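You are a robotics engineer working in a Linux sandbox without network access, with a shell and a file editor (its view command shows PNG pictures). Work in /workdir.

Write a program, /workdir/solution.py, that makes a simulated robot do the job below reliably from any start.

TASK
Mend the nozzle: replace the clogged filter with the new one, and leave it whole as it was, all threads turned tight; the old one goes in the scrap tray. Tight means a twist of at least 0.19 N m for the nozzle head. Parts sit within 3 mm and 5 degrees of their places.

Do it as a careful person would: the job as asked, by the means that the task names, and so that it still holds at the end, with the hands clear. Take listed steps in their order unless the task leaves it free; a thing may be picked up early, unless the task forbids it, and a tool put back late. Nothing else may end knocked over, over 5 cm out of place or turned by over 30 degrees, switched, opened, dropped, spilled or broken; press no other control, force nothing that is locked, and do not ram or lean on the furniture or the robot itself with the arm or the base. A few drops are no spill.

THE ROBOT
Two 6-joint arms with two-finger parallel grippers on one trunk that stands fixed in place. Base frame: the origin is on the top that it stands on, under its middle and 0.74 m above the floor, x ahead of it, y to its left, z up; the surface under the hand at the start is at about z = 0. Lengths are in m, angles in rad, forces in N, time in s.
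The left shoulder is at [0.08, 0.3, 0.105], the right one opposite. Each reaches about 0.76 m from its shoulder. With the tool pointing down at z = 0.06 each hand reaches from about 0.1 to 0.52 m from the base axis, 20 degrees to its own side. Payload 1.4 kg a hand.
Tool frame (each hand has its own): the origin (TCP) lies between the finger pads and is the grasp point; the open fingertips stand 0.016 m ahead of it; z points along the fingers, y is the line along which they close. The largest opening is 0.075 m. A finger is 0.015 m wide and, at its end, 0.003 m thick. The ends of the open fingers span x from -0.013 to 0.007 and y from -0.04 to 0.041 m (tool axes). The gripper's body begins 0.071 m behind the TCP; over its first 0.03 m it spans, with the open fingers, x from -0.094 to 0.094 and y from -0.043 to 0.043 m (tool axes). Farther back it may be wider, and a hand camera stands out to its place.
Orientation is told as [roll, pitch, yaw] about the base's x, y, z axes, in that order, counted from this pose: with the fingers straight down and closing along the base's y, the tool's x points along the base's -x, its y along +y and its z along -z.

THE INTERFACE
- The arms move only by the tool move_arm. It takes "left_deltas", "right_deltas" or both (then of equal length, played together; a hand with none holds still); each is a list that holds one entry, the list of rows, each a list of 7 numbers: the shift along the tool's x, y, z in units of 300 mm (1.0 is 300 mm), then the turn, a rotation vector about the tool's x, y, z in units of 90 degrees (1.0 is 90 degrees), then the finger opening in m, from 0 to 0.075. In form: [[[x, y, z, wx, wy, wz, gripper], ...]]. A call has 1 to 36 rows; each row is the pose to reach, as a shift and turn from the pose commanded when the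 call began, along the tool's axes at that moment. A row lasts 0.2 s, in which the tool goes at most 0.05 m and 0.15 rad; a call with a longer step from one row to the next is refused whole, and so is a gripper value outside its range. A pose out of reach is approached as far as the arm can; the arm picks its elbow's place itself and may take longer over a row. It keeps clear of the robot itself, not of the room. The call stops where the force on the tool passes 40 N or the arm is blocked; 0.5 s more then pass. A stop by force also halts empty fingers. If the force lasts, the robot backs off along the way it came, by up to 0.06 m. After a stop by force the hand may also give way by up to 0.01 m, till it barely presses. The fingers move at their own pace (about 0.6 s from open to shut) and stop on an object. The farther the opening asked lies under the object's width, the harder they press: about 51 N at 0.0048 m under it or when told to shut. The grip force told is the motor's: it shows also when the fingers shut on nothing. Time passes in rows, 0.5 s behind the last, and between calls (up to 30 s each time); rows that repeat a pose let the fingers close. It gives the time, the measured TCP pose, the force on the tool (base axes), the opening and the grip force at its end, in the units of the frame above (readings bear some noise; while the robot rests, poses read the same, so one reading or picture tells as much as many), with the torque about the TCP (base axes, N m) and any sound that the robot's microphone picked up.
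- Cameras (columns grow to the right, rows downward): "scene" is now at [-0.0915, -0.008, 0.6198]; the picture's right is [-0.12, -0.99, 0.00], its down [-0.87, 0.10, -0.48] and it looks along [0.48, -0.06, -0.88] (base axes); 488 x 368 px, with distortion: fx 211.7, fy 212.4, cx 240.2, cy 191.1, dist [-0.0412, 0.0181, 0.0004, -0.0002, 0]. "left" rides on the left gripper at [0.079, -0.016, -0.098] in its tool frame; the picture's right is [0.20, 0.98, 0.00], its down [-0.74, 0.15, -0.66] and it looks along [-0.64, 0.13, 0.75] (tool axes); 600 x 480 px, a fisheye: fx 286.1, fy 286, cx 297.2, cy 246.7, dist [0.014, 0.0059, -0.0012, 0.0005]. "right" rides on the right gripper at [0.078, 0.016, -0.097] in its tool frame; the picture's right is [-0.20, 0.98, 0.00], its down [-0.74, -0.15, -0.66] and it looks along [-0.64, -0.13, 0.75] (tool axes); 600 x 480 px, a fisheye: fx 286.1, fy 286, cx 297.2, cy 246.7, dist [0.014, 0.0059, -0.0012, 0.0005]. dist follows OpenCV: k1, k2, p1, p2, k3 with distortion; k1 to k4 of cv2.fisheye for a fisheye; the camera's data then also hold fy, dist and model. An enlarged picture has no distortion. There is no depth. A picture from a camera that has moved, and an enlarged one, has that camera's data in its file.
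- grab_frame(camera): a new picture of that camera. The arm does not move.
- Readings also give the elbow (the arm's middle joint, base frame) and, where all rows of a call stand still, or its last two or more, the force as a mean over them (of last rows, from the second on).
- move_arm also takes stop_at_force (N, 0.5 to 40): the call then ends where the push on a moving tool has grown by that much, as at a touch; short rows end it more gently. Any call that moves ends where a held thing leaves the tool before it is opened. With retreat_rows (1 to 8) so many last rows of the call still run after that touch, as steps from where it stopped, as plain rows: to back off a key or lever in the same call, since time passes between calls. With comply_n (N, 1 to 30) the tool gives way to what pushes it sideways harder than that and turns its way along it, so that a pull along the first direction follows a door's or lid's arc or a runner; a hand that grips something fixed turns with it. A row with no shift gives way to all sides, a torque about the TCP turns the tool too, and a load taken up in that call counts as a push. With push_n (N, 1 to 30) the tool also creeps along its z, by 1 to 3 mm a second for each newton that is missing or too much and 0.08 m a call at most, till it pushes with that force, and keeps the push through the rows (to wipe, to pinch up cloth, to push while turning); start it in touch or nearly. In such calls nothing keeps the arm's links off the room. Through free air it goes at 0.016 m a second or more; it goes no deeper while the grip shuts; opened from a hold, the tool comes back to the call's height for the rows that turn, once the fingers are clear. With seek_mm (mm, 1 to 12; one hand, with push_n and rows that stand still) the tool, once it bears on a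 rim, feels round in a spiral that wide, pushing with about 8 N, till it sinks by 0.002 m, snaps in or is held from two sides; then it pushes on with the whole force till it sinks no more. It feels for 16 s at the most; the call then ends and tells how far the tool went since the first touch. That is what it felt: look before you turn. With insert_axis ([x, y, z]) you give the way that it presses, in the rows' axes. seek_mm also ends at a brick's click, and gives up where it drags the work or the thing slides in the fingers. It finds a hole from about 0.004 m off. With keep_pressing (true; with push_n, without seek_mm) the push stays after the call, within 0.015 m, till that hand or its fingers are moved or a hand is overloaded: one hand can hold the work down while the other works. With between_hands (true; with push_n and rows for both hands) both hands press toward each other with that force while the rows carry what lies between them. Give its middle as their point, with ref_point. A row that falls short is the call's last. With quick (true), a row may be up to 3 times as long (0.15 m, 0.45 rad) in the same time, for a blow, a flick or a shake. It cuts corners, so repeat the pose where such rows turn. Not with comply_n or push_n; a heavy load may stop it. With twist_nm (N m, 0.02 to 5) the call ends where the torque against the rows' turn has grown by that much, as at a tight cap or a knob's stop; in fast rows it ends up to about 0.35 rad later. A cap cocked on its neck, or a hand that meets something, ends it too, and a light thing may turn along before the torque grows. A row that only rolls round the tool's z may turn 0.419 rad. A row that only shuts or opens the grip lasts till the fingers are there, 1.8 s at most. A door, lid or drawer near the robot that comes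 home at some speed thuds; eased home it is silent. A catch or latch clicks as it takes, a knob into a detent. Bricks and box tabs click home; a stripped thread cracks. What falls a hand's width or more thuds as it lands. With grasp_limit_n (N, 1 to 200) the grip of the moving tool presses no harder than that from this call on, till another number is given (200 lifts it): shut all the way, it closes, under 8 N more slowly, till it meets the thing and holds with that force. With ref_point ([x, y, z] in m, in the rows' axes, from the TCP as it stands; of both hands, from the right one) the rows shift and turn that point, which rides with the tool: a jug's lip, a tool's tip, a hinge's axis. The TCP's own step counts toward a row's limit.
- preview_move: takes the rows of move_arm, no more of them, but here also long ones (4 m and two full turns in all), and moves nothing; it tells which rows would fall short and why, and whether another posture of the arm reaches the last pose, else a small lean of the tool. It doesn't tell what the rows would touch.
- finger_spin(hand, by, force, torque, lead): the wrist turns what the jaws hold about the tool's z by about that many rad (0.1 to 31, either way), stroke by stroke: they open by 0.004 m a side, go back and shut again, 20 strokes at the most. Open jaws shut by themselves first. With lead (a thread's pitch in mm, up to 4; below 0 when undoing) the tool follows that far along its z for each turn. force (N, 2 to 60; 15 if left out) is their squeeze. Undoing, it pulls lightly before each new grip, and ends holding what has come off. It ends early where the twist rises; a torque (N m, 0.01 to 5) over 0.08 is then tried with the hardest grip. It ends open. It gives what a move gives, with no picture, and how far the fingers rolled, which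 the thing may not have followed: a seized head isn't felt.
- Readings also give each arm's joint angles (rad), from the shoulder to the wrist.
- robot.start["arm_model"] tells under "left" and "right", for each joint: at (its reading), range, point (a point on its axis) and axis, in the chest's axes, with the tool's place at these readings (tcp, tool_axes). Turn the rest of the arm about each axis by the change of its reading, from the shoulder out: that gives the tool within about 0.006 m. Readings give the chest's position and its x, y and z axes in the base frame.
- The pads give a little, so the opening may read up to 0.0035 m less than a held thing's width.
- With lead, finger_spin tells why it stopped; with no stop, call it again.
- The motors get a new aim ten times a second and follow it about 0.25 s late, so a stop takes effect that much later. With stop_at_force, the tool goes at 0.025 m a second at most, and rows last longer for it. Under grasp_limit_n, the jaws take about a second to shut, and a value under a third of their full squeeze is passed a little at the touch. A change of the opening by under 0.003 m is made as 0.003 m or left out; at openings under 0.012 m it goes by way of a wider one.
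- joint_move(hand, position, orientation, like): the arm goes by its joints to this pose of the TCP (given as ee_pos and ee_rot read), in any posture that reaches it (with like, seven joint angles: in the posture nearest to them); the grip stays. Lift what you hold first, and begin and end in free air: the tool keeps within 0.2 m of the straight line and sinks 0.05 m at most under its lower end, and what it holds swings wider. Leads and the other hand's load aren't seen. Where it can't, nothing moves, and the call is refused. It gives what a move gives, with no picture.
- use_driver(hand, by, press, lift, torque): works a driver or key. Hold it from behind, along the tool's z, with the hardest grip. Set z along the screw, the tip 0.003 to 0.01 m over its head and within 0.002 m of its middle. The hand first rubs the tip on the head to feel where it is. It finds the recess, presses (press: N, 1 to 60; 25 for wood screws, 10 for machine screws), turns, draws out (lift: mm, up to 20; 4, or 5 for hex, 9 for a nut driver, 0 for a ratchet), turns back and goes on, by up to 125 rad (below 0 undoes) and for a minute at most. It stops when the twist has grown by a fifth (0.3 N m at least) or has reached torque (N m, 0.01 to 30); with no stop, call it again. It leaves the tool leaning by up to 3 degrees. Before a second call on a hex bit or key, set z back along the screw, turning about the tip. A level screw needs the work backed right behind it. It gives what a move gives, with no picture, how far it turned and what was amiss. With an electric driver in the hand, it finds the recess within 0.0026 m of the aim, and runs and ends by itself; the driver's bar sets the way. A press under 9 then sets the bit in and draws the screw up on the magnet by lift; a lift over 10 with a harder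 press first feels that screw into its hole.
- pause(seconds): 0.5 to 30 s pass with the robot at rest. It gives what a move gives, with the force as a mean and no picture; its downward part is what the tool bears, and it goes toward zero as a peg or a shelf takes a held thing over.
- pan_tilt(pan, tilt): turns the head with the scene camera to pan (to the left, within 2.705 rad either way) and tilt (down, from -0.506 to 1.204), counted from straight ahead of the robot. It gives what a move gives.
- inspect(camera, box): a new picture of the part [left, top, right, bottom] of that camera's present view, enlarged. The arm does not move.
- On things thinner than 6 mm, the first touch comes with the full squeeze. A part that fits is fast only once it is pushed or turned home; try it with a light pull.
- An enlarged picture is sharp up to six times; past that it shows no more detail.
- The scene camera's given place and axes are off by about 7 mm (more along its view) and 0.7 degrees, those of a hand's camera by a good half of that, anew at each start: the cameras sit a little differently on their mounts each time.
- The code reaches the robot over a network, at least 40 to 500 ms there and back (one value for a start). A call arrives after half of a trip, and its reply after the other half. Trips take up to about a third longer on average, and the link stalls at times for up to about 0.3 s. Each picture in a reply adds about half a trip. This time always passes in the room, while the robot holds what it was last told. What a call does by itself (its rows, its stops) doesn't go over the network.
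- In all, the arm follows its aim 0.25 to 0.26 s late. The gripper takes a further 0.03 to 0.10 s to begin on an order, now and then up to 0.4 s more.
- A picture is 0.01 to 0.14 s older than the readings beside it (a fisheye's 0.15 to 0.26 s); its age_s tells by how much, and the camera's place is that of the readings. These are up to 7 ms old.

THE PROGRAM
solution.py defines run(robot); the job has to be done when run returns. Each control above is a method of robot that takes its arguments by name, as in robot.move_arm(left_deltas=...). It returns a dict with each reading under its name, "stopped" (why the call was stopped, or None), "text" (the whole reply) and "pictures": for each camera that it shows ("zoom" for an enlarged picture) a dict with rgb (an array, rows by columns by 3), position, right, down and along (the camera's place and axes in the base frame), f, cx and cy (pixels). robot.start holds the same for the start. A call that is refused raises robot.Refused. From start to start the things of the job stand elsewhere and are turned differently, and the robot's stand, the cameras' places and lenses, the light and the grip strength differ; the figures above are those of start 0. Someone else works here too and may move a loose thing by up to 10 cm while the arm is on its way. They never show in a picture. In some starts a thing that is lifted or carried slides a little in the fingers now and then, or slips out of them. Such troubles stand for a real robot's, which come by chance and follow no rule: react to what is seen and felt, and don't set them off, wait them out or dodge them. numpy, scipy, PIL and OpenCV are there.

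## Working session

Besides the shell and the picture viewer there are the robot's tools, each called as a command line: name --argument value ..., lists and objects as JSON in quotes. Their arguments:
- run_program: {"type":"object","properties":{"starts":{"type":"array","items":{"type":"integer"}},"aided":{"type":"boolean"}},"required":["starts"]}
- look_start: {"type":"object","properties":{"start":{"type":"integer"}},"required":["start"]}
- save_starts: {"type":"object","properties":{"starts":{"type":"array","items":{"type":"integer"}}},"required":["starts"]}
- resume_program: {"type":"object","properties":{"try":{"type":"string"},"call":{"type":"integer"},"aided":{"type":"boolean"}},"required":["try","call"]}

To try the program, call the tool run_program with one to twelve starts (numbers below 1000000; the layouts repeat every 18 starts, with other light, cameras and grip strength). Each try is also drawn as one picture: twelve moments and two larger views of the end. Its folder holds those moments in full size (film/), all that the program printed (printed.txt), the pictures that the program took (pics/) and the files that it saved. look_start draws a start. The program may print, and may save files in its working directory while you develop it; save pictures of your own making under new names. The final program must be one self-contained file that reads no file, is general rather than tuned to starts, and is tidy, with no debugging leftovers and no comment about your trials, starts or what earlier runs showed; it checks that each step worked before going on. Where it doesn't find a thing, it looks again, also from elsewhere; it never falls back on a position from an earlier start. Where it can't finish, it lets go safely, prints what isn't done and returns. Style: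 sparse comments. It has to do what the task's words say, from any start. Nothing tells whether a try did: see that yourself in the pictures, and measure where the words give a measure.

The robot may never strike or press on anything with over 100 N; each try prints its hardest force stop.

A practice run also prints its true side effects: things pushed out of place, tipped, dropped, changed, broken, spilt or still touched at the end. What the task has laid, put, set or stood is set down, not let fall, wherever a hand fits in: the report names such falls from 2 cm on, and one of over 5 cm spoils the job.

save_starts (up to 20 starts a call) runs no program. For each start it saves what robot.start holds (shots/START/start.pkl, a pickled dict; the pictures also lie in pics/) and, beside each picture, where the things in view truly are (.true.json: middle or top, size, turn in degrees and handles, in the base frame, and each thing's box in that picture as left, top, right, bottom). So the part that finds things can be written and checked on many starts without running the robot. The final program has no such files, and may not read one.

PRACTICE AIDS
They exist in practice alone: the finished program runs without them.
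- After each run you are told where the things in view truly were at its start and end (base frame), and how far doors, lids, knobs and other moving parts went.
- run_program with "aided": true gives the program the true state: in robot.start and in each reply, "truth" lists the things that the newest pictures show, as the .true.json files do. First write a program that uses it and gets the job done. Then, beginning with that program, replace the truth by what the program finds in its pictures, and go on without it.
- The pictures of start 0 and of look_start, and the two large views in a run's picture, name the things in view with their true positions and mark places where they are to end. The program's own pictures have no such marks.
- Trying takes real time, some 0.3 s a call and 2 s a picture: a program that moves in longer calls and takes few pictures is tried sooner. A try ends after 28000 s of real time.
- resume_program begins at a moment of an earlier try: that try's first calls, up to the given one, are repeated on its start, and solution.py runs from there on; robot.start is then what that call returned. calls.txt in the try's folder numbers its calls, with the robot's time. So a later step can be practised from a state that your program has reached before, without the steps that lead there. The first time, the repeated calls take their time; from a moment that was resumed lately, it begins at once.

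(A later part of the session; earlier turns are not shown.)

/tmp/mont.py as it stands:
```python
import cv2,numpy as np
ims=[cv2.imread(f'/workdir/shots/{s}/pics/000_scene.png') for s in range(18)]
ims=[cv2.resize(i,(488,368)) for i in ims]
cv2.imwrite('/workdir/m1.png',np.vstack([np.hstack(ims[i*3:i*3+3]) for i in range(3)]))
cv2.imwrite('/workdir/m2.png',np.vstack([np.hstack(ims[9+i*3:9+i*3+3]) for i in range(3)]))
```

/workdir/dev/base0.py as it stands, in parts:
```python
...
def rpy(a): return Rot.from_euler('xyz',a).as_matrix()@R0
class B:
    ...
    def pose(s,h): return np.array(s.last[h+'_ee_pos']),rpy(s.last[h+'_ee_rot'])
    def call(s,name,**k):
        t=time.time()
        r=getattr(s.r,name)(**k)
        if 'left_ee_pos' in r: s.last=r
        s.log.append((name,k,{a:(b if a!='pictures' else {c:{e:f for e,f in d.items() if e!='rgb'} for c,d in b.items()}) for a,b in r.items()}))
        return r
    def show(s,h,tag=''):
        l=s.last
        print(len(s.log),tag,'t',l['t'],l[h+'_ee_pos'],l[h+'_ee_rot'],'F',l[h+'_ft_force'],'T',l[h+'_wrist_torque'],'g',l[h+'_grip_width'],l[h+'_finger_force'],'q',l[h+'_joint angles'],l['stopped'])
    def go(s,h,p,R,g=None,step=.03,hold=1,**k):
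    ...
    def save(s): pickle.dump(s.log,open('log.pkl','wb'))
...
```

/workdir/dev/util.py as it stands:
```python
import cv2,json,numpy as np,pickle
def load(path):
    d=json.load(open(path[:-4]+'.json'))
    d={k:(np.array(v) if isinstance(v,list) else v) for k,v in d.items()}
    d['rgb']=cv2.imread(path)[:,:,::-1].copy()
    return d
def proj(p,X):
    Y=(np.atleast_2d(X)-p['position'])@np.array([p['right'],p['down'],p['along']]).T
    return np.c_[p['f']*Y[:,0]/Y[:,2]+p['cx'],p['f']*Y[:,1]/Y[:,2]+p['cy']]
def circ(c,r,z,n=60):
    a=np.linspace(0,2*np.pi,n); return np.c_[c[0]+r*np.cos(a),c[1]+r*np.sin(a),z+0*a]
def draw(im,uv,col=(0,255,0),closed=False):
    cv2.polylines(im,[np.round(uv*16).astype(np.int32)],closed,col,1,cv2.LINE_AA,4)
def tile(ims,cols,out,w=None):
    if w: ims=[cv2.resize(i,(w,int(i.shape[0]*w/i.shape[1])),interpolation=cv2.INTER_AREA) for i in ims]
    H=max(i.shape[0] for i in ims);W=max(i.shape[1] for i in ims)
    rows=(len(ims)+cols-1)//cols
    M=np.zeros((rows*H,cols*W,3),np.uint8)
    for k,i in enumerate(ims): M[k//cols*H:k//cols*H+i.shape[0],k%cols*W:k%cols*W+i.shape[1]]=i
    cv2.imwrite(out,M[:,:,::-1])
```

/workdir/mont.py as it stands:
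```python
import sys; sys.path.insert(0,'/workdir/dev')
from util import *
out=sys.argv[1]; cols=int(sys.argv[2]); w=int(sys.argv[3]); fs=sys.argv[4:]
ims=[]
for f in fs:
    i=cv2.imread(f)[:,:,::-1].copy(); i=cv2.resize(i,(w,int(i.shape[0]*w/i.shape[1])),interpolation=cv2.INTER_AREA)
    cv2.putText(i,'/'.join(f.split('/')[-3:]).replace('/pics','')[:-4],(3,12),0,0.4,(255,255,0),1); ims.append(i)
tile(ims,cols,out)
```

```bash
cd /workdir; head -20 runs/005_start2/printed.txt | cut -c1-220; python3 mont.py m1.png 4 380 $(ls runs/005_start2/pics/*.png | grep -v 000_ | head -12)
```

```text
1 cmd [0.3   0.28  0.165] t 1.7 [0.3047, 0.2791, 0.1668] [-0.005, -0.007, -0.005] F [4.0, 0.7, 1.4] T [-0.05, -0.08, -0.08] g 0.075 0.1 q [0.07, 0.07, 0.0, 1.587, 1.478, 1.566, 0.065] None
2 cmd [0.266 0.107 0.17 ] t 3.9 [0.265, 0.1056, 0.1718] [-0.016, 0.0, -0.005] F [-3.7, 3.4, -3.2] T [-0.1, -0.01, -0.08] g 0.075 0.1 q [0.658, 0.176, 0.0, 1.447, 1.51, 1.559, 0.651] None
   snap 3 [('heater band', [0.269, 0.105, 0.084], -90.0, 0), ('nozzle head', [0.265, 0.105, 0.107], -90.0, 0)]
4 cmd [0.266 0.107 0.085] t 6.7 [0.2656, 0.1054, 0.09] [-0.012, 0.004, -0.003] F [0.5, -0.7, 2.5] T [-0.03, 0.11, -0.03] g 0.075 0.0 q [0.656, 0.175, 0.0, 1.775, 1.189, 1.559, 0.653] None
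   snap 5 [('heater band', [0.269, 0.105, 0.084], -90.0, 0), ('nozzle head', [0.265, 0.105, 0.107], -90.0, 0)]
6 cmd [0.266 0.107 0.085] t 10.2 [0.2663, 0.1073, 0.0888] [-0.003, 0.002, -0.003] F [-0.4, -0.4, 3.0] T [0.13, 0.02, -0.01] g 0.0484 26.6 q [0.654, 0.175, 0.0, 1.778, 1.187, 1.567, 0.651] None
   snap 7 [('heater band', [0.269, 0.105, 0.084], -91.0, 0), ('nozzle head', [0.265, 0.105, 0.107], -90.0, 0)]
8 cmd [0.266 0.107 0.11 ] t 12.7 [0.2651, 0.1074, 0.1042] [0.003, 0.011, -0.005] F [-3.3, 3.0, -4.4] T [-0.04, -0.05, 0.01] g 0.0484 26.3 q [0.658, 0.175, 0.0, 1.719, 1.257, 1.567, 0.651] None
9 cmd [0.266 0.107 0.14 ] t 14.5 [0.2662, 0.1076, 0.1341] [0.003, 0.011, -0.004] F [-0.9, 0.5, -3.7] T [-0.05, -0.11, -0.03] g 0.0484 25.8 q [0.654, 0.175, 0.0, 1.6, 1.375, 1.567, 0.651] None
   snap 10 [('heater band', [0.269, 0.104, 0.129], -91.0, 0), ('nozzle head', [0.265, 0.105, 0.107], -90.0, 0)]
11 cmd [0.266 0.107 0.175] t 16.8 [0.2655, 0.1076, 0.173] [-0.005, -0.002, -0.005] F [-4.0, 1.5, -3.4] T [-0.01, -0.07, -0.02] g 0.0484 26.7 q [0.656, 0.176, 0.0, 1.442, 1.518, 1.567, 0.649] None
   snap 12 [('heater band', [0.268, 0.105, 0.168], -91.0, 0), ('nozzle head', [0.265, 0.105, 0.107], -90.0, 0)]
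13 cmd [0.266 0.307 0.175] t 19.7 [0.2705, 0.3073, 0.1749] [0.005, -0.002, 0.007] F [2.8, -0.1, 0.9] T [0.03, -0.04, 0.0] g 0.0484 26.6 q [-0.026, -0.052, 0.0, 1.677, 1.515, 1.576, -0.019] None
15 cmd [0.266 0.307 0.05 ] t 22.2 [0.2665, 0.3066, 0.0531] [0.005, -0.009, 0.004] F [-0.2, -0.3, 1.2] T [0.05, 0.06, 0.0] g 0.0484 26.5 q [-0.024, -0.047, 0.0, 2.159, 1.019, 1.576, -0.021] None
16 cmd [0.266 0.307 0.01 ] t 24.7 [0.2661, 0.3076, 0.0259] [0.007, -0.002, 0.004] F [1.2, 0.6, 0.9] T [0.02, 0.11, 0.0] g 0.0484 26.3 q [-0.026, -0.003, 0.0, 2.234, 0.909, 1.578, -0.023] stopped in row 8 (left hand): the
   snap 17 [('heater band', [0.269, 0.308, 0.022], -90.0, 1), ('nozzle head', [0.265, 0.105, 0.107], -90.0, 0)]
18 cmd [0.2661 0.3076 0.0259] t 27.0 [0.2659, 0.3076, 0.026] [0.004, -0.002, 0.004] F [0.1, -0.8, 0.3] T [0.04, -0.01, 0.05] g 0.075 0.0 q [-0.028, -0.003, 0.0, 2.232, 0.909, 1.574, -0.024] None
19 cmd [0.266 0.307 0.17 ] t 29.0 [0.2663, 0.3071, 0.1646] [0.0, 0.005, -0.004] F [-0.7, 0.6, -3.4] T [0.07, -0.03, 0.01] g 0.075 0.1 q [-0.028, -0.068, 0.0, 1.735, 1.48, 1.571, -0.031] None
   snap 20 [('heater band', [0.268, 0.308, 0.022], -90.0, 0), ('nozzle head', [0.265, 0.105, 0.107], -90.0, 0)]
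21 cmd [0.266 0.107 0.17 ] t 31.9 [0.2658, 0.1092, 0.1718] [-0.016, -0.007, -0.01] F [-2.9, 2.9, -3.7] T [-0.04, -0.07, -0.04] g 0.075 0.1 q [0.649, 0.164, 0.0, 1.459, 1.503, 1.562, 0.639] None
```

View /workdir/m1.png

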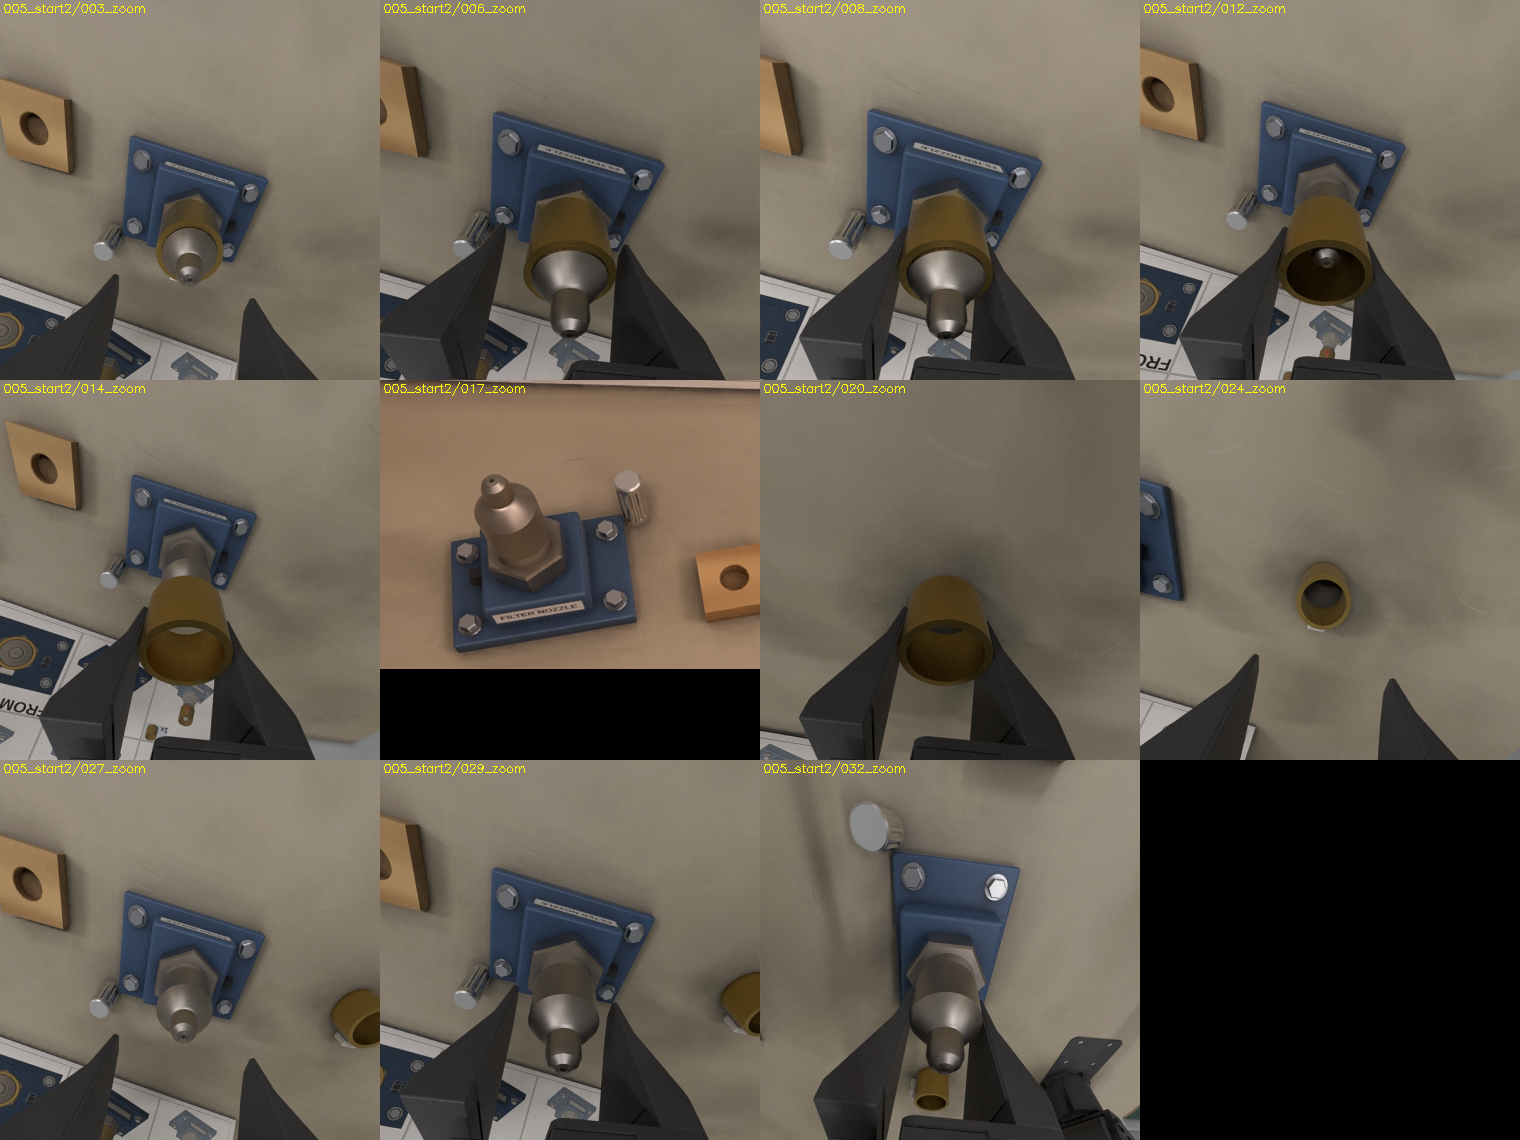

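```bash
cd /workdir; cat >> dev/base0.py <<'E'
def roll(b,h,a,dz=0,step=.4,hold=1,**k):
    n=int(np.ceil(abs(a)/step))
    rows=[[0,0,-dz*f/.3,0,0,a*f/(np.pi/2),b.g[h]] for f in list(np.arange(1,n+1)/n)+[1]*hold]
    r=b.call('move_arm',**{h+'_deltas':[[[float(x) for x in row] for row in rows]]},**k)
    p,R=b.cmd[h]
    b.cmd[h]=(p-R[:,2]*dz,R@Rot.from_rotvec([0,0,a]).as_matrix()) if not r['stopped'] else b.pose(h)
    b.show(h,f'roll {a:.2f}'); tr(r)
    return r
def tr(r): print('      ',[(t['name'],t['centre'],t['yaw'],t['tilt']) for t in r.get('truth',[]) if t['name'] in('nozzle head','clogged filter')], [l for l in r['text'].split('\n') if 'sound' in l or 'hear' in l])
def grip(b,h,g,**k):
    b.g[h]=g
    r=b.call('move_arm',**{h+'_deltas':[[[0,0,0,0,0,0,g]]]},**k); b.show(h,f'grip {g}'); return r
E
cat > dev/e3.py <<'E'
def run(robot):
    b=B(robot); h='left'
    def snap(box=[130,20,470,360]): 
        r=b.call('inspect',camera='left',box=box); tr(r)
    b.g[h]=.06
    roll(b,h,2.5)
    grip(b,h,0,grasp_limit_n=40)
    for i in range(6): roll(b,h,-.04,step=.02)
    roll(b,h,-3.3,dz=.001,step=.2); snap()
    for i in range(5):
        grip(b,h,.055); roll(b,h,3.55); grip(b,h,0)
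        roll(b,h,-3.55,dz=.002,step=.3); snap()
    b.save()
E
cat dev/base0.py dev/e3.py > solution.py
```

```text
(no output)
```

resume_program --try "runs/005_start2" --call 24 --aided true

```text
start 2: the program ran to its end; ended at 104 s after 35 calls; force stops 0; side effects: nozzle head is still touched; picture: runs/006_start2/film.png
truly, at the start (base frame, m): filter middle [0.313, 0.03, 0.025], turned 152.0 degrees; heater band middle [0.269, 0.105, 0.084], turned -90.0 degrees; nozzle head middle [0.265, 0.105, 0.107], turned -90.0 degrees; scrap tray top [0.302, -0.198, 0.004], turned -68.0 degrees; scrap tray middle [0.302, -0.198, 0.015], turned -68.0 degrees; cup rail middle [0.35, -0.47, 0.032], turned -90.0 degrees; cup rail middle [0.28, -0.47, 0.032], turned -90.0 degrees; thumb nut middle [0.21, -0.435, 0.008], turned -90.0 degrees; nozzle leaflet middle [0.54, 0.028, 0.133], turned -103.0 degrees; thumb nut middle [0.21, -0.505, 0.008], turned -90.0 degrees; filter block middle [0.235, -0.035, 0.009], turned -90.0 degrees; gripper leaflet middle [0.589, -0.665, 0.133], turned -90.0 degrees
truly, at the end (base frame, m): filter middle [0.313, 0.03, 0.025], turned 152.0 degrees; heater band middle [0.268, 0.308, 0.022], turned -90.0 degrees; nozzle head middle [0.265, 0.105, 0.112], turned 44.0 degrees; scrap tray top [0.302, -0.198, 0.004], turned -68.0 degrees; filter block middle [0.235, -0.035, 0.009], turned -90.0 degrees; scrap tray middle [0.302, -0.198, 0.015], turned -68.0 degrees; cup rail middle [0.35, -0.47, 0.032], turned -90.0 degrees; cup rail middle [0.28, -0.47, 0.032], turned -90.0 degrees; thumb nut middle [0.21, -0.435, 0.008], turned -90.0 degrees; nozzle leaflet middle [0.54, 0.028, 0.133], turned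 -103.0 degrees; thumb nut middle [0.21, -0.505, 0.008], turned -90.0 degrees; gripper leaflet middle [0.589, -0.665, 0.133], turned -90.0 degrees
1.627] None
22 roll 3.55 t 77.1 [0.2659, 0.1064, 0.1057] [-0.005, -0.009, -2.51] F [1.7, -2.1, 1.5] T [-0.01, 0.03, 0.01] g 0.0546 0.2 q [0.906, 0.031, 0.0, 1.869, 1.246, 1.562, -1.604] None
       [('nozzle head', [0.265, 0.105, 0.109], 157.0, 0)] []
23 grip 0 t 79.2 [0.2669, 0.1048, 0.1051] [0.005, -0.009, -2.513] F [3.3, -2.3, 1.1] T [0.27, 0.23, 0.01] g 0.0398 32.6 q [0.906, 0.028, 0.0, 1.874, 1.234, 1.56, -1.607] None
24 roll -3.55 t 82.7 [0.2629, 0.1054, 0.1073] [0.016, 0.015, 1.021] F [1.5, -2.9, 1.2] T [0.26, 0.23, -0.09] g 0.0397 31.5 q [0.599, 0.028, 0.0, 1.869, 1.258, 1.555, 1.62] None
       [('nozzle head', [0.265, 0.105, 0.11], -1.0, 0)] []
       [('nozzle head', [0.265, 0.105, 0.11], -1.0, 0)] []
26 grip 0.055 t 84.8 [0.2623, 0.1047, 0.1075] [0.017, 0.017, 1.017] F [0.8, -1.4, -0.2] T [-0.02, -0.01, -0.03] g 0.0547 0.0 q [0.6, 0.028, 0.0, 1.869, 1.26, 1.553, 1.618] None
27 roll 3.55 t 87.6 [0.2657, 0.1065, 0.1077] [-0.002, -0.01, -2.505] F [1.5, -0.2, 0.3] T [-0.01, 0.05, -0.01] g 0.0547 0.0 q [0.906, 0.026, 0.0, 1.866, 1.251, 1.56, -1.599] None
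       [('nozzle head', [0.265, 0.105, 0.11], -1.0, 0)] []
28 grip 0 t 89.6 [0.2667, 0.1045, 0.1069] [0.007, -0.009, -2.511] F [1.3, -1.0, 0.2] T [0.21, 0.25, 0.03] g 0.0394 32.5 q [0.906, 0.026, 0.0, 1.869, 1.239, 1.562, -1.604] None
29 roll -3.55 t 93.0 [0.2629, 0.1054, 0.1089] [0.016, 0.011, 1.025] F [3.2, -3.3, 2.2] T [0.4, 0.33, -0.07] g 0.039 30.5 q [0.6, 0.028, 0.0, 1.864, 1.265, 1.559, 1.625] None
       [('nozzle head', [0.265, 0.105, 0.111], -160.0, 0)] []
       [('nozzle head', [0.265, 0.105, 0.111], -160.0, 0)] []
31 grip 0.055 t 94.8 [0.2637, 0.1064, 0.1091] [0.016, 0.011, 1.028] F [2.9, -2.6, 1.3] T [0.0, 0.09, -0.02] g 0.055 0.0 q [0.595, 0.028, 0.0, 1.864, 1.265, 1.559, 1.625] None
32 roll 3.55 t 97.6 [0.2665, 0.1081, 0.1089] [-0.005, -0.009, -2.508] F [3.2, -3.0, 0.8] T [0.07, 0.04, 0.07] g 0.055 0.1 q [0.901, 0.026, 0.0, 1.862, 1.258, 1.562, -1.607] None
       [('nozzle head', [0.265, 0.105, 0.111], -160.0, 0)] []
33 grip 0 t 99.7 [0.2678, 0.1052, 0.1088] [0.007, -0.007, -2.512] F [3.2, -1.8, 2.1] T [0.22, 0.39, 0.01] g 0.0395 32.3 q [0.904, 0.026, 0.0, 1.862, 1.248, 1.562, -1.607] None
34 roll -3.55 t 103.2 [0.2624, 0.1045, 0.111] [0.014, 0.019, 1.018] F [2.7, -4.4, 2.4] T [0.31, 0.25, -0.08] g 0.0389 29.1 q [0.599, 0.028, 0.0, 1.857, 1.271, 1.552, 1.616] None
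       [('nozzle head', [0.265, 0.105, 0.112], 44.0, 0)] []
       [('nozzle head', [0.265, 0.105, 0.112], 44.0, 0)] []
```

```bash
cd /workdir; head -20 runs/006_start2/printed.txt | cut -c1-150; tail -3 runs/006_start2/calls.txt; cat > dev/e3.py <<'E'
def run(robot):
    b=B(robot); h='left'
    def snap(box=[130,20,470,360]): 
        r=b.call('inspect',camera='left',box=box); tr(r)
    b.g[h]=0
    for i in range(3):
        b.go(h,b.cmd[h][0]+[0,0,.012],b.cmd[h][1],step=.004); tr(b.last)
        b.go(h,b.cmd[h][0]-[0,0,.012],b.cmd[h][1],step=.004); tr(b.last)
        grip(b,h,.055); roll(b,h,3.55); grip(b,h,0)
        roll(b,h,-3.55,dz=.001,step=.3)
    b.save()
E
cat dev/base0.py dev/e3.py > solution.py
```

```text
1 roll 2.50 t 37.4 [0.2657, 0.1062, 0.101] [-0.003, -0.007, -2.499] F [2.6, -2.8, 1.5] T [-0.02, 0.02, 0.04] g 0.06 0.1 q [0.908, 0.031, 0.0, 1.887, 1
       [('nozzle head', [0.265, 0.105, 0.107], -90.0, 0)] []
2 grip 0 t 39.5 [0.2669, 0.1048, 0.1002] [0.005, -0.007, -2.501] F [2.7, -3.5, 1.0] T [0.27, 0.23, 0.18] g 0.0394 32.1 q [0.908, 0.031, 0.0, 1.892, 1.
3 roll -0.04 t 40.9 [0.2668, 0.1048, 0.1002] [0.005, -0.007, -2.498] F [1.0, -0.5, 0.4] T [0.48, 0.4, -0.16] g 0.0394 32.6 q [0.908, 0.031, 0.0, 1.89,
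       [('nozzle head', [0.265, 0.105, 0.107], -90.0, 0)] []
4 roll -0.04 t 42.4 [0.2672, 0.1055, 0.1001] [0.011, -0.007, -2.462] F [2.5, -3.8, 0.3] T [0.6, 0.45, -0.11] g 0.0392 32.0 q [0.906, 0.031, 0.0, 1.892
       [('nozzle head', [0.265, 0.105, 0.107], -90.0, 0)] []
5 roll -0.04 t 43.8 [0.267, 0.1052, 0.1] [0.011, -0.007, -2.433] F [1.9, 0.1, 0.1] T [0.62, 0.47, -0.25] g 0.039 30.6 q [0.908, 0.037, 0.0, 1.885, 1.2
       [('nozzle head', [0.265, 0.105, 0.107], -90.0, 0)] []
6 roll -0.04 t 45.2 [0.2667, 0.1055, 0.1] [0.007, -0.007, -2.404] F [-1.3, 2.3, 0.1] T [0.49, 0.21, -0.35] g 0.039 30.6 q [0.908, 0.044, 0.0, 1.878, 1
       [('nozzle head', [0.265, 0.105, 0.107], -90.0, 0)] []
7 roll -0.04 t 46.6 [0.2667, 0.1045, 0.1] [0.005, -0.007, -2.362] F [0.5, 1.1, -0.1] T [0.5, 0.39, -0.35] g 0.039 30.1 q [0.908, 0.052, 0.0, 1.869, 1.
       [('nozzle head', [0.265, 0.105, 0.107], -88.0, 0)] []
8 roll -0.04 t 48.1 [0.2666, 0.1045, 0.1] [0.008, -0.007, -2.335] F [1.6, 0.4, -0.8] T [0.65, 0.6, -0.41] g 0.039 31.1 q [0.908, 0.056, 0.0, 1.868, 1.
       [('nozzle head', [0.265, 0.105, 0.107], -87.0, 0)] []
9 roll -3.30 t 52.5 [0.2633, 0.1066, 0.1028] [0.014, 0.007, 1.024] F [6.0, -4.7, 3.1] T [0.35, 0.47, -0.09] g 0.0386 28.9 q [0.599, 0.028, 0.0, 1.888,
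       [('nozzle head', [0.265, 0.105, 0.108], 107.0, 0)] []
       [('nozzle head', [0.265, 0.105, 0.108], 107.0, 0)] []
11 grip 0.055 t 54.2 [0.2637, 0.1073, 0.1011] [0.012, 0.01, 1.028] F [3.4, -2.6, 2.5] T [0.04, 0.08, -0.02] g 0.0546 0.0 q [0.593, 0.024, 0.0, 1.899, 
12 roll 3.55 t 57.0 [0.2663, 0.1072, 0.102] [-0.005, -0.009, -2.505] F [3.6, -2.1, 1.1] T [0.05, 0.01, 0.03] g 0.0546 0.1 q [0.902, 0.031, 0.0, 1.883,
57 99.7 s move_arm
58 103.2 s move_arm
59 103.5 s inspect
```

resume_program --try "runs/006_start2" --call 59 --aided true

```text
start 2: the program ran to its end; ended at 143 s after 18 calls; force stops 0; side effects: nozzle head is still touched; picture: runs/007_start2/film.png
truly, at the start (base frame, m): filter middle [0.313, 0.03, 0.025], turned 152.0 degrees; heater band middle [0.269, 0.105, 0.084], turned -90.0 degrees; nozzle head middle [0.265, 0.105, 0.107], turned -90.0 degrees; scrap tray top [0.302, -0.198, 0.004], turned -68.0 degrees; scrap tray middle [0.302, -0.198, 0.015], turned -68.0 degrees; cup rail middle [0.35, -0.47, 0.032], turned -90.0 degrees; cup rail middle [0.28, -0.47, 0.032], turned -90.0 degrees; thumb nut middle [0.21, -0.435, 0.008], turned -90.0 degrees; nozzle leaflet middle [0.54, 0.028, 0.133], turned -103.0 degrees; thumb nut middle [0.21, -0.505, 0.008], turned -90.0 degrees; filter block middle [0.235, -0.035, 0.009], turned -90.0 degrees; gripper leaflet middle [0.589, -0.665, 0.133], turned -90.0 degrees
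truly, at the end (base frame, m): filter middle [0.313, 0.03, 0.025], turned 152.0 degrees; heater band middle [0.268, 0.308, 0.022], turned -90.0 degrees; nozzle head middle [0.264, 0.105, 0.113], turned -66.0 degrees; scrap tray top [0.302, -0.198, 0.004], turned -68.0 degrees; filter block middle [0.235, -0.035, 0.009], turned -90.0 degrees; scrap tray middle [0.302, -0.198, 0.015], turned -68.0 degrees; cup rail middle [0.35, -0.47, 0.032], turned -90.0 degrees; cup rail middle [0.28, -0.47, 0.032], turned -90.0 degrees; thumb nut middle [0.21, -0.435, 0.008], turned -90.0 degrees; nozzle leaflet middle [0.54, 0.028, 0.133], turned -103.0 degrees; thumb nut middle [0.21, -0.505, 0.008], turned -90.0 degrees; gripper leaflet middle [0.589, -0.665, 0.133], turned -90.0 degrees
9, 1.557, 1.632] None
       [('nozzle head', [0.265, 0.105, 0.113], -110.0, 0)] []
8 cmd [0.2625 0.1046 0.1118] t 120.2 [0.2626, 0.1054, 0.1137] [0.016, 0.012, 1.031] F [4.1, -2.7, 3.0] T [0.35, 0.48, -0.11] g 0.0393 30.5 q [0.6, 0.024, 0.0, 1.848, 1.285, 1.557, 1.632] None
       [('nozzle head', [0.265, 0.105, 0.113], -110.0, 0)] []
9 grip 0.055 t 121.5 [0.2625, 0.1058, 0.1137] [0.018, 0.012, 1.031] F [2.8, -2.1, 1.8] T [-0.01, 0.13, 0.03] g 0.0553 0.1 q [0.599, 0.024, 0.0, 1.848, 1.286, 1.557, 1.63] None
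10 roll 3.55 t 124.3 [0.2659, 0.106, 0.1131] [0.0, -0.012, -2.504] F [0.7, -0.5, 0.7] T [0.05, 0.07, 0.05] g 0.0553 0.0 q [0.906, 0.026, 0.0, 1.847, 1.271, 1.559, -1.6] None
       [('nozzle head', [0.265, 0.105, 0.113], -110.0, 0)] []
11 grip 0 t 126.2 [0.2663, 0.1043, 0.1128] [0.006, -0.01, -2.512] F [1.9, -1.2, 0.2] T [0.07, 0.13, 0.0] g 0.0398 32.6 q [0.908, 0.026, 0.0, 1.847, 1.265, 1.56, -1.604] None
12 roll -3.55 t 129.7 [0.2625, 0.1062, 0.1147] [0.009, 0.012, 1.024] F [2.4, -1.2, 1.5] T [0.04, 0.07, -0.05] g 0.0396 30.9 q [0.599, 0.017, 0.0, 1.852, 1.281, 1.559, 1.621] None
       [('nozzle head', [0.265, 0.105, 0.113], 93.0, 1)] []
13 cmd [0.2625 0.1046 0.1248] t 131.3 [0.2622, 0.1067, 0.1195] [0.014, 0.01, 1.024] F [-3.6, 2.2, -6.9] T [-0.14, -0.02, -0.06] g 0.0396 31.5 q [0.599, 0.017, 0.0, 1.834, 1.304, 1.56, 1.623] None
       [('nozzle head', [0.264, 0.106, 0.117], 93.0, 1)] []
14 cmd [0.2625 0.1046 0.1128] t 132.9 [0.2631, 0.1063, 0.1148] [0.009, 0.012, 1.026] F [-1.6, -0.8, 0.3] T [0.16, 0.05, 0.02] g 0.0396 31.1 q [0.597, 0.017, 0.0, 1.85, 1.281, 1.559, 1.623] None
       [('nozzle head', [0.265, 0.106, 0.113], 93.0, 1)] []
15 grip 0.055 t 134.1 [0.2633, 0.1066, 0.1148] [0.009, 0.011, 1.028] F [-0.4, -0.8, 1.0] T [0.03, 0.08, 0.01] g 0.0546 0.0 q [0.597, 0.017, 0.0, 1.85, 1.281, 1.559, 1.625] None
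16 roll 3.55 t 137.0 [0.2662, 0.107, 0.1141] [-0.005, -0.009, -2.503] F [2.8, -2.7, 1.1] T [0.04, 0.06, 0.02] g 0.0546 0.1 q [0.904, 0.03, 0.0, 1.84, 1.279, 1.564, -1.599] None
       [('nozzle head', [0.265, 0.105, 0.113], 92.0, 0)] []
17 grip 0 t 138.9 [0.2672, 0.1052, 0.1133] [0.007, -0.005, -2.51] F [0.8, -2.2, 0.6] T [-0.03, 0.0, 0.0] g 0.0395 32.4 q [0.906, 0.024, 0.0, 1.847, 1.265, 1.566, -1.604] None
18 roll -3.55 t 142.3 [0.2623, 0.1047, 0.1154] [0.016, 0.021, 1.023] F [1.5, -2.9, 2.2] T [0.05, 0.11, -0.04] g 0.0395 32.2 q [0.597, 0.026, 0.0, 1.841, 1.29, 1.548, 1.62] None
       [('nozzle head', [0.264, 0.105, 0.113], -66.0, 2)] []
```

```bash
cd /workdir; cat > dev/e4.py <<'E'
def run(robot):
    b=B(robot); h='left'; b.g[h]=0
    x,y=.266,.107; D=rpy([0,0,0])
    def snap(box=[130,20,470,360]): 
        r=b.call('inspect',camera='left',box=box); tr(r); return r
    def scene(): return b.call('inspect',camera='scene',box=[140,155,220,215])
    b.go(h,[.265,.106,.116],D); snap()
    b.go(h,[x,y,.14],D,step=.005); snap()
    b.go(h,[x,y,.175],D,step=.005); snap()
    b.go(h,[x-.09,y+.12,.175],D); r=scene(); print([t for t in r['truth'] if 'clog' in t['name']])
    b.go(h,[x-.09,y+.12,.06],D)
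    b.go(h,[x-.09,y+.12,.01],D,step=.005,stop_at_force=8); snap()
    grip(b,h,.075)
    b.go(h,[x-.09,y+.12,.10],D); snap()
    b.go(h,[x-.09,y+.12,.16],D)
    b.go(h,[x,y,.16],D); snap(); snap([230,100,350,220])
    b.go(h,[x,y,.10],D,g=.05,step=.015); snap(); snap([230,150,350,270])
    b.save()
E
cat dev/base0.py dev/e4.py > solution.py
```

```text
(no output)
```

resume_program --try "runs/007_start2" --call 77 --aided true

```text
start 2: the program ran to its end; ended at 170 s after 21 calls; force stops 0; side effects: none; picture: runs/008_start2/film.png
truly, at the start (base frame, m): filter middle [0.313, 0.03, 0.025], turned 152.0 degrees; heater band middle [0.269, 0.105, 0.084], turned -90.0 degrees; nozzle head middle [0.265, 0.105, 0.107], turned -90.0 degrees; scrap tray top [0.302, -0.198, 0.004], turned -68.0 degrees; scrap tray middle [0.302, -0.198, 0.015], turned -68.0 degrees; cup rail middle [0.35, -0.47, 0.032], turned -90.0 degrees; cup rail middle [0.28, -0.47, 0.032], turned -90.0 degrees; thumb nut middle [0.21, -0.435, 0.008], turned -90.0 degrees; nozzle leaflet middle [0.54, 0.028, 0.133], turned -103.0 degrees; thumb nut middle [0.21, -0.505, 0.008], turned -90.0 degrees; filter block middle [0.235, -0.035, 0.009], turned -90.0 degrees; gripper leaflet middle [0.589, -0.665, 0.133], turned -90.0 degrees
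truly, at the end (base frame, m): filter middle [0.313, 0.03, 0.025], turned 152.0 degrees; heater band middle [0.268, 0.308, 0.022], turned -90.0 degrees; nozzle head middle [0.265, 0.105, 0.113], turned -119.0 degrees; scrap tray top [0.302, -0.198, 0.004], turned -68.0 degrees; filter block middle [0.235, -0.035, 0.009], turned -90.0 degrees; scrap tray middle [0.302, -0.198, 0.015], turned -68.0 degrees; cup rail middle [0.35, -0.47, 0.032], turned -90.0 degrees; cup rail middle [0.28, -0.47, 0.032], turned -90.0 degrees; thumb nut middle [0.21, -0.435, 0.008], turned -90.0 degrees; nozzle leaflet middle [0.54, 0.028, 0.133], turned -103.0 degrees; thumb nut middle [0.21, -0.505, 0.008], turned -90.0 degrees; gripper leaflet middle [0.589, -0.665, 0.133], turned -90.0 degrees
q [0.651, 0.182, 0.0, 1.663, 1.33, 1.562, 0.677] None
       [('nozzle head', [0.265, 0.105, 0.113], -124.0, 0)] []
5 cmd [0.266 0.107 0.175] t 150.8 [0.2672, 0.1057, 0.1649] [0.012, -0.002, 0.012] F [-2.3, 2.8, -2.2] T [-0.02, -0.06, 0.04] g 0.0007 0.0 q [0.663, 0.19, 0.0, 1.457, 1.499, 1.581, 0.675] stopped in row 7 (left hand): the held thing left the tool; the commanded pose is now the measured one
       [('nozzle head', [0.265, 0.105, 0.113], -119.0, 0)] []
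7 cmd [0.176 0.227 0.175] t 153.1 [0.1997, 0.1989, 0.1712] [0.002, -0.009, 0.005] F [2.0, -2.2, 2.9] T [0.02, -0.06, 0.05] g 0.0 21.0 q [0.506, -0.227, 0.0, 1.84, 1.522, 1.576, 0.511] None
[]
9 cmd [0.176 0.227 0.06 ] t 155.4 [0.1965, 0.1998, 0.0587] [0.004, -0.003, 0.003] F [0.6, -1.1, 1.3] T [0.07, 0.0, 0.03] g 0.0 20.4 q [0.51, -0.222, 0.0, 2.286, 1.075, 1.576, 0.513] None
10 cmd [0.176 0.227 0.01 ] t 158.4 [0.196, 0.2017, 0.0172] [0.007, 0.0, 0.003] F [-1.2, -0.4, 0.3] T [0.05, 0.01, -0.04] g 0.0 20.3 q [0.504, -0.161, 0.0, 2.414, 0.89, 1.576, 0.508] stopped in row 11 (left hand): the force on the tool changed by as much as was asked; the commanded pose now lies on the row's line, as far along as the tool got
       [('nozzle head', [0.265, 0.105, 0.113], -119.0, 0)] []
12 grip 0.075 t 160.3 [0.194, 0.2234, 0.022] [0.108, 0.0, -0.01] F [2.5, 5.5, 6.6] T [-0.04, 0.02, 0.0] g 0.0744 0.1 q [0.492, -0.169, 0.0, 2.405, 0.955, 1.667, 0.483] None
13 cmd [0.176 0.227 0.1  ] t 161.9 [0.1755, 0.2289, 0.0954] [0.01, -0.003, 0.005] F [-1.0, -1.6, -2.9] T [0.0, -0.06, 0.05] g 0.0749 0.1 q [0.429, -0.375, 0.0, 2.244, 1.274, 1.581, 0.433] None
       [('nozzle head', [0.265, 0.105, 0.113], -119.0, 0)] []
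15 cmd [0.176 0.227 0.16 ] t 163.9 [0.1763, 0.2286, 0.1556] [0.005, -0.014, 0.002] F [-2.0, 2.3, -2.2] T [0.02, -0.07, -0.03] g 0.0749 0.0 q [0.429, -0.37, 0.0, 2.0, 1.499, 1.581, 0.429] None
16 cmd [0.266 0.107 0.16 ] t 165.9 [0.2662, 0.1091, 0.1609] [0.0, -0.012, 0.0] F [-3.4, 2.8, -3.0] T [-0.01, -0.06, -0.05] g 0.0749 0.1 q [0.656, 0.162, 0.0, 1.506, 1.464, 1.58, 0.656] None
       [('nozzle head', [0.265, 0.105, 0.113], -119.0, 0)] []
       [('nozzle head', [0.265, 0.105, 0.113], -119.0, 0)] []
19 cmd [0.266 0.107 0.1  ] t 168.7 [0.2682, 0.1069, 0.1027] [-0.003, -0.01, 0.0] F [-2.5, 0.2, 0.2] T [0.04, -0.06, 0.03] g 0.0498 0.0 q [0.656, 0.168, 0.0, 1.73, 1.234, 1.574, 0.656] None
       [('nozzle head', [0.265, 0.105, 0.113], -119.0, 0)] []
       [('nozzle head', [0.265, 0.105, 0.113], -119.0, 0)] []
```

```bash
cd /workdir; ls runs/008_start2/pics/*.png | tr '\n' ' '; python3 mont.py m1.png 4 380 $(ls runs/008_start2/pics/*zoom.png | tail -10); grep clog runs/008_start2/printed.txt | cut -c1-250 | head -5
```

```text
runs/008_start2/pics/104_zoom.png runs/008_start2/pics/107_zoom.png runs/008_start2/pics/109_zoom.png runs/008_start2/pics/111_zoom.png runs/008_start2/pics/115_zoom.png runs/008_start2/pics/118_zoom.png runs/008_start2/pics/121_zoom.png runs/008_start2/pics/122_zoom.png runs/008_start2/pics/125_zoom.png runs/008_start2/pics/126_zoom.png 
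```

View /workdir/m1.png

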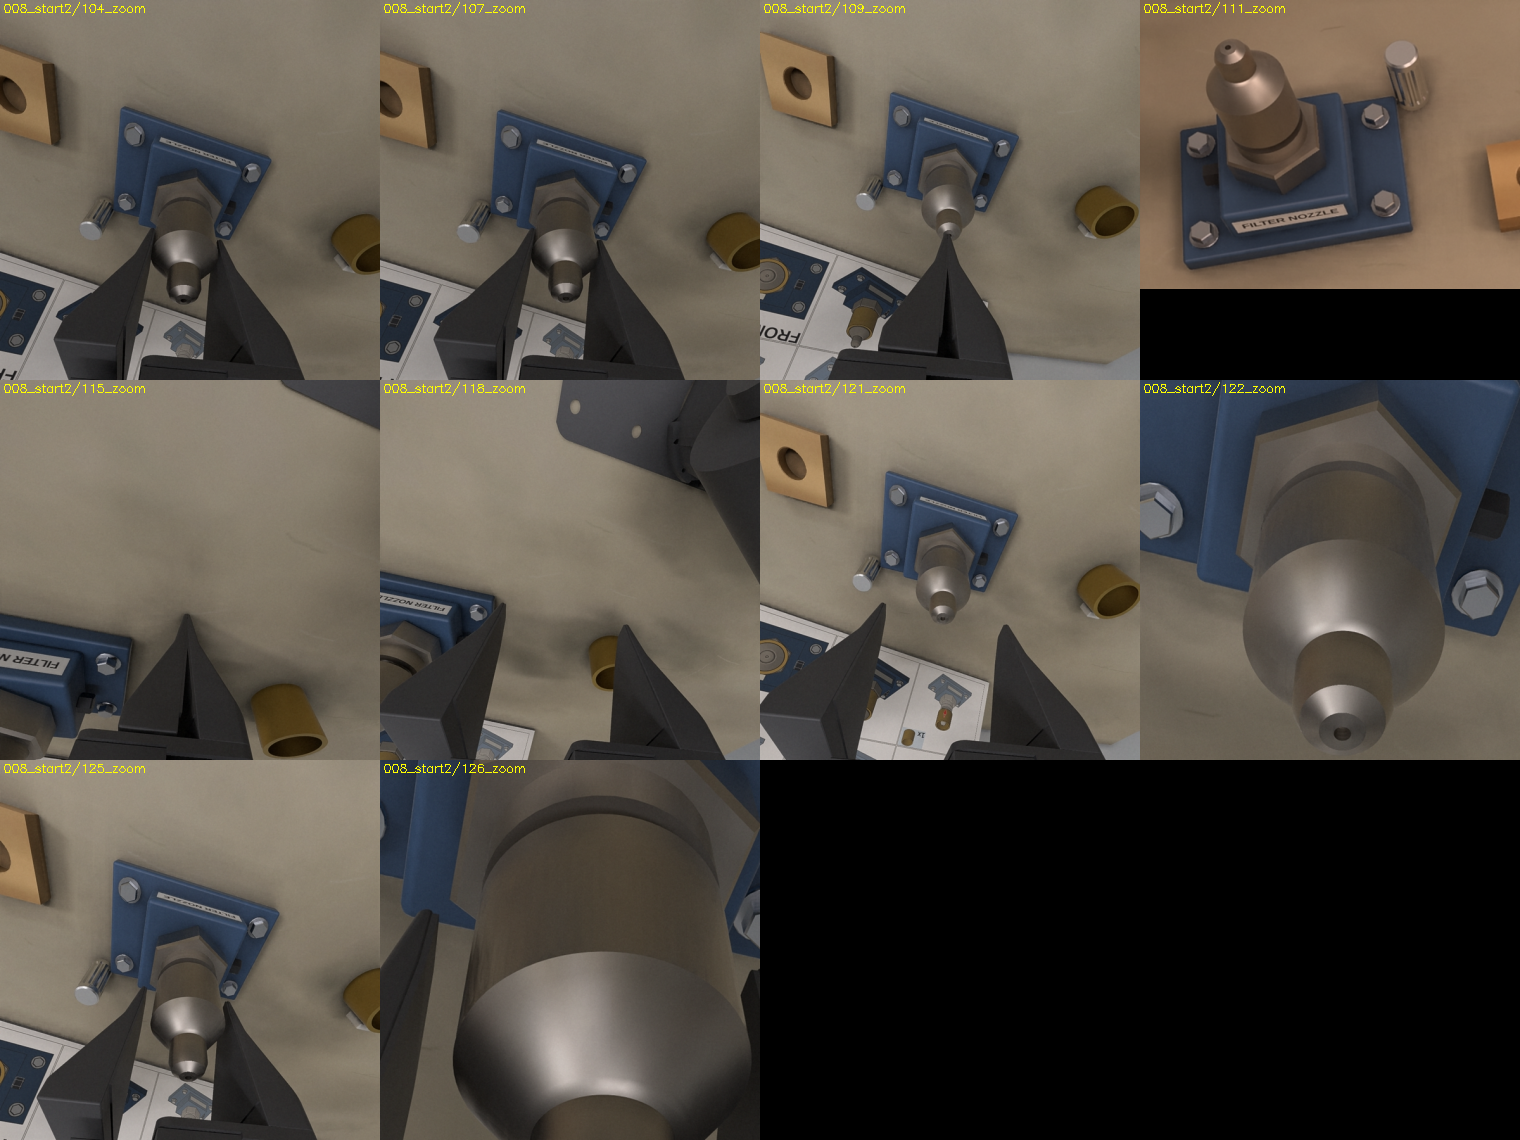

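```bash
cd /workdir; head -8 runs/008_start2/printed.txt | cut -c1-200; head -12 runs/007_start2/printed.txt | cut -c1-170
```

```text
1 cmd [0.265 0.106 0.116] t 145.2 [0.2629, 0.1071, 0.1156] [-0.012, 0.002, 0.026] F [-1.0, 0.3, -1.2] T [0.0, 0.12, 0.08] g 0.0394 32.6 q [0.654, 0.148, 0.0, 1.703, 1.285, 1.56, 0.681] None
       [('nozzle head', [0.265, 0.105, 0.113], -123.0, 0)] []
3 cmd [0.266 0.107 0.14 ] t 147.7 [0.2628, 0.1088, 0.1175] [0.014, 0.031, 0.026] F [-7.3, 4.7, -14.8] T [-0.46, 0.04, 0.11] g 0.0395 32.5 q [0.651, 0.182, 0.0, 1.663, 1.33, 1.562, 0.677] None
       [('nozzle head', [0.265, 0.105, 0.113], -124.0, 0)] []
5 cmd [0.266 0.107 0.175] t 150.8 [0.2672, 0.1057, 0.1649] [0.012, -0.002, 0.012] F [-2.3, 2.8, -2.2] T [-0.02, -0.06, 0.04] g 0.0007 0.0 q [0.663, 0.19, 0.0, 1.457, 1.499, 1.581, 0.675] stopped in ro
       [('nozzle head', [0.265, 0.105, 0.113], -119.0, 0)] []
7 cmd [0.176 0.227 0.175] t 153.1 [0.1997, 0.1989, 0.1712] [0.002, -0.009, 0.005] F [2.0, -2.2, 2.9] T [0.02, -0.06, 0.05] g 0.0 21.0 q [0.506, -0.227, 0.0, 1.84, 1.522, 1.576, 0.511] None
[]
1 cmd [0.2625 0.1046 0.1228] t 105.3 [0.2615, 0.1052, 0.1112] [0.019, 0.019, 1.021] F [0.8, -4.2, -3.8] T [-0.09, -0.02, -0.06] g 0.0389 29.5 q [0.599, 0.026, 0.0, 1.857,
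       [('nozzle head', [0.265, 0.105, 0.112], 45.0, 0)] []
2 cmd [0.2625 0.1046 0.1108] t 106.9 [0.2625, 0.1046, 0.111] [0.016, 0.019, 1.021] F [3.3, -4.2, 2.3] T [0.17, 0.11, -0.1] g 0.0389 29.1 q [0.6, 0.026, 0.0, 1.857, 1.271,
       [('nozzle head', [0.265, 0.105, 0.112], 45.0, 0)] []
3 grip 0.055 t 108.6 [0.2621, 0.1044, 0.1109] [0.018, 0.021, 1.019] F [-1.0, -0.6, 0.1] T [0.02, -0.01, 0.02] g 0.0549 0.2 q [0.6, 0.028, 0.0, 1.857, 1.272, 1.55, 1.62] N
4 roll 3.55 t 111.4 [0.2659, 0.1065, 0.1113] [-0.007, -0.009, -2.508] F [2.0, -3.7, 1.5] T [0.03, 0.06, 0.04] g 0.0549 0.1 q [0.906, 0.031, 0.0, 1.847, 1.271, 1.562, -1.6
       [('nozzle head', [0.265, 0.105, 0.112], 45.0, 0)] []
5 grip 0 t 113.5 [0.2674, 0.1051, 0.1119] [0.004, -0.009, -2.512] F [2.3, -2.3, 1.1] T [0.14, 0.13, 0.0] g 0.0397 32.2 q [0.904, 0.028, 0.0, 1.848, 1.262, 1.562, -1.606] 
6 roll -3.55 t 117.0 [0.2628, 0.1053, 0.1135] [0.016, 0.012, 1.031] F [5.1, -4.2, 3.6] T [0.43, 0.66, -0.1] g 0.0393 30.9 q [0.6, 0.024, 0.0, 1.848, 1.285, 1.559, 1.632] 
       [('nozzle head', [0.265, 0.105, 0.113], -110.0, 0)] []
7 cmd [0.2625 0.1046 0.1238] t 118.6 [0.2621, 0.1062, 0.114] [0.019, 0.012, 1.032] F [-1.0, 0.8, -9.4] T [0.13, 0.43, -0.07] g 0.0393 30.3 q [0.6, 0.024, 0.0, 1.847, 1.29
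       [('nozzle head', [0.265, 0.105, 0.113], -110.0, 0)] []
```

```bash
cd /workdir; cat > dev/e4.py <<'E'
def run(robot):
    b=B(robot); h='left'; b.g[h]=0
    x,y=.266,.107; D=rpy([0,0,0])
    def snap(box=[130,20,470,360]): 
        r=b.call('inspect',camera='left',box=box); tr(r); return r
    def scene(): return b.call('inspect',camera='scene',box=[140,155,220,215])
    grip(b,h,.055); b.go(h,[x,y,.098],rpy([0,0,-.5])); grip(b,h,0); roll(b,h,-.5,step=.2); snap()
    b.go(h,[x,y,.13],D,step=.005); snap()
    b.go(h,[x,y,.175],D,step=.005); snap()
    b.go(h,[x+.02,y+.12,.17],D); r=scene(); print([t for t in r['truth'] if 'clog' in t['name']])
    b.go(h,[x+.02,y+.12,.06],D)
    b.go(h,[x+.02,y+.12,.01],D,step=.005,stop_at_force=8); snap()
    grip(b,h,.075)
    b.go(h,[x+.02,y+.12,.10],D); snap()
    b.go(h,[x+.02,y+.12,.16],D)
    b.go(h,[x,y,.16],D); snap(); snap([230,100,350,220])
    b.go(h,[x,y,.10],D,g=.05,step=.015); snap(); snap([230,150,350,270])
    b.save()
E
cat dev/base0.py dev/e4.py > solution.py
```

```text
(no output)
```

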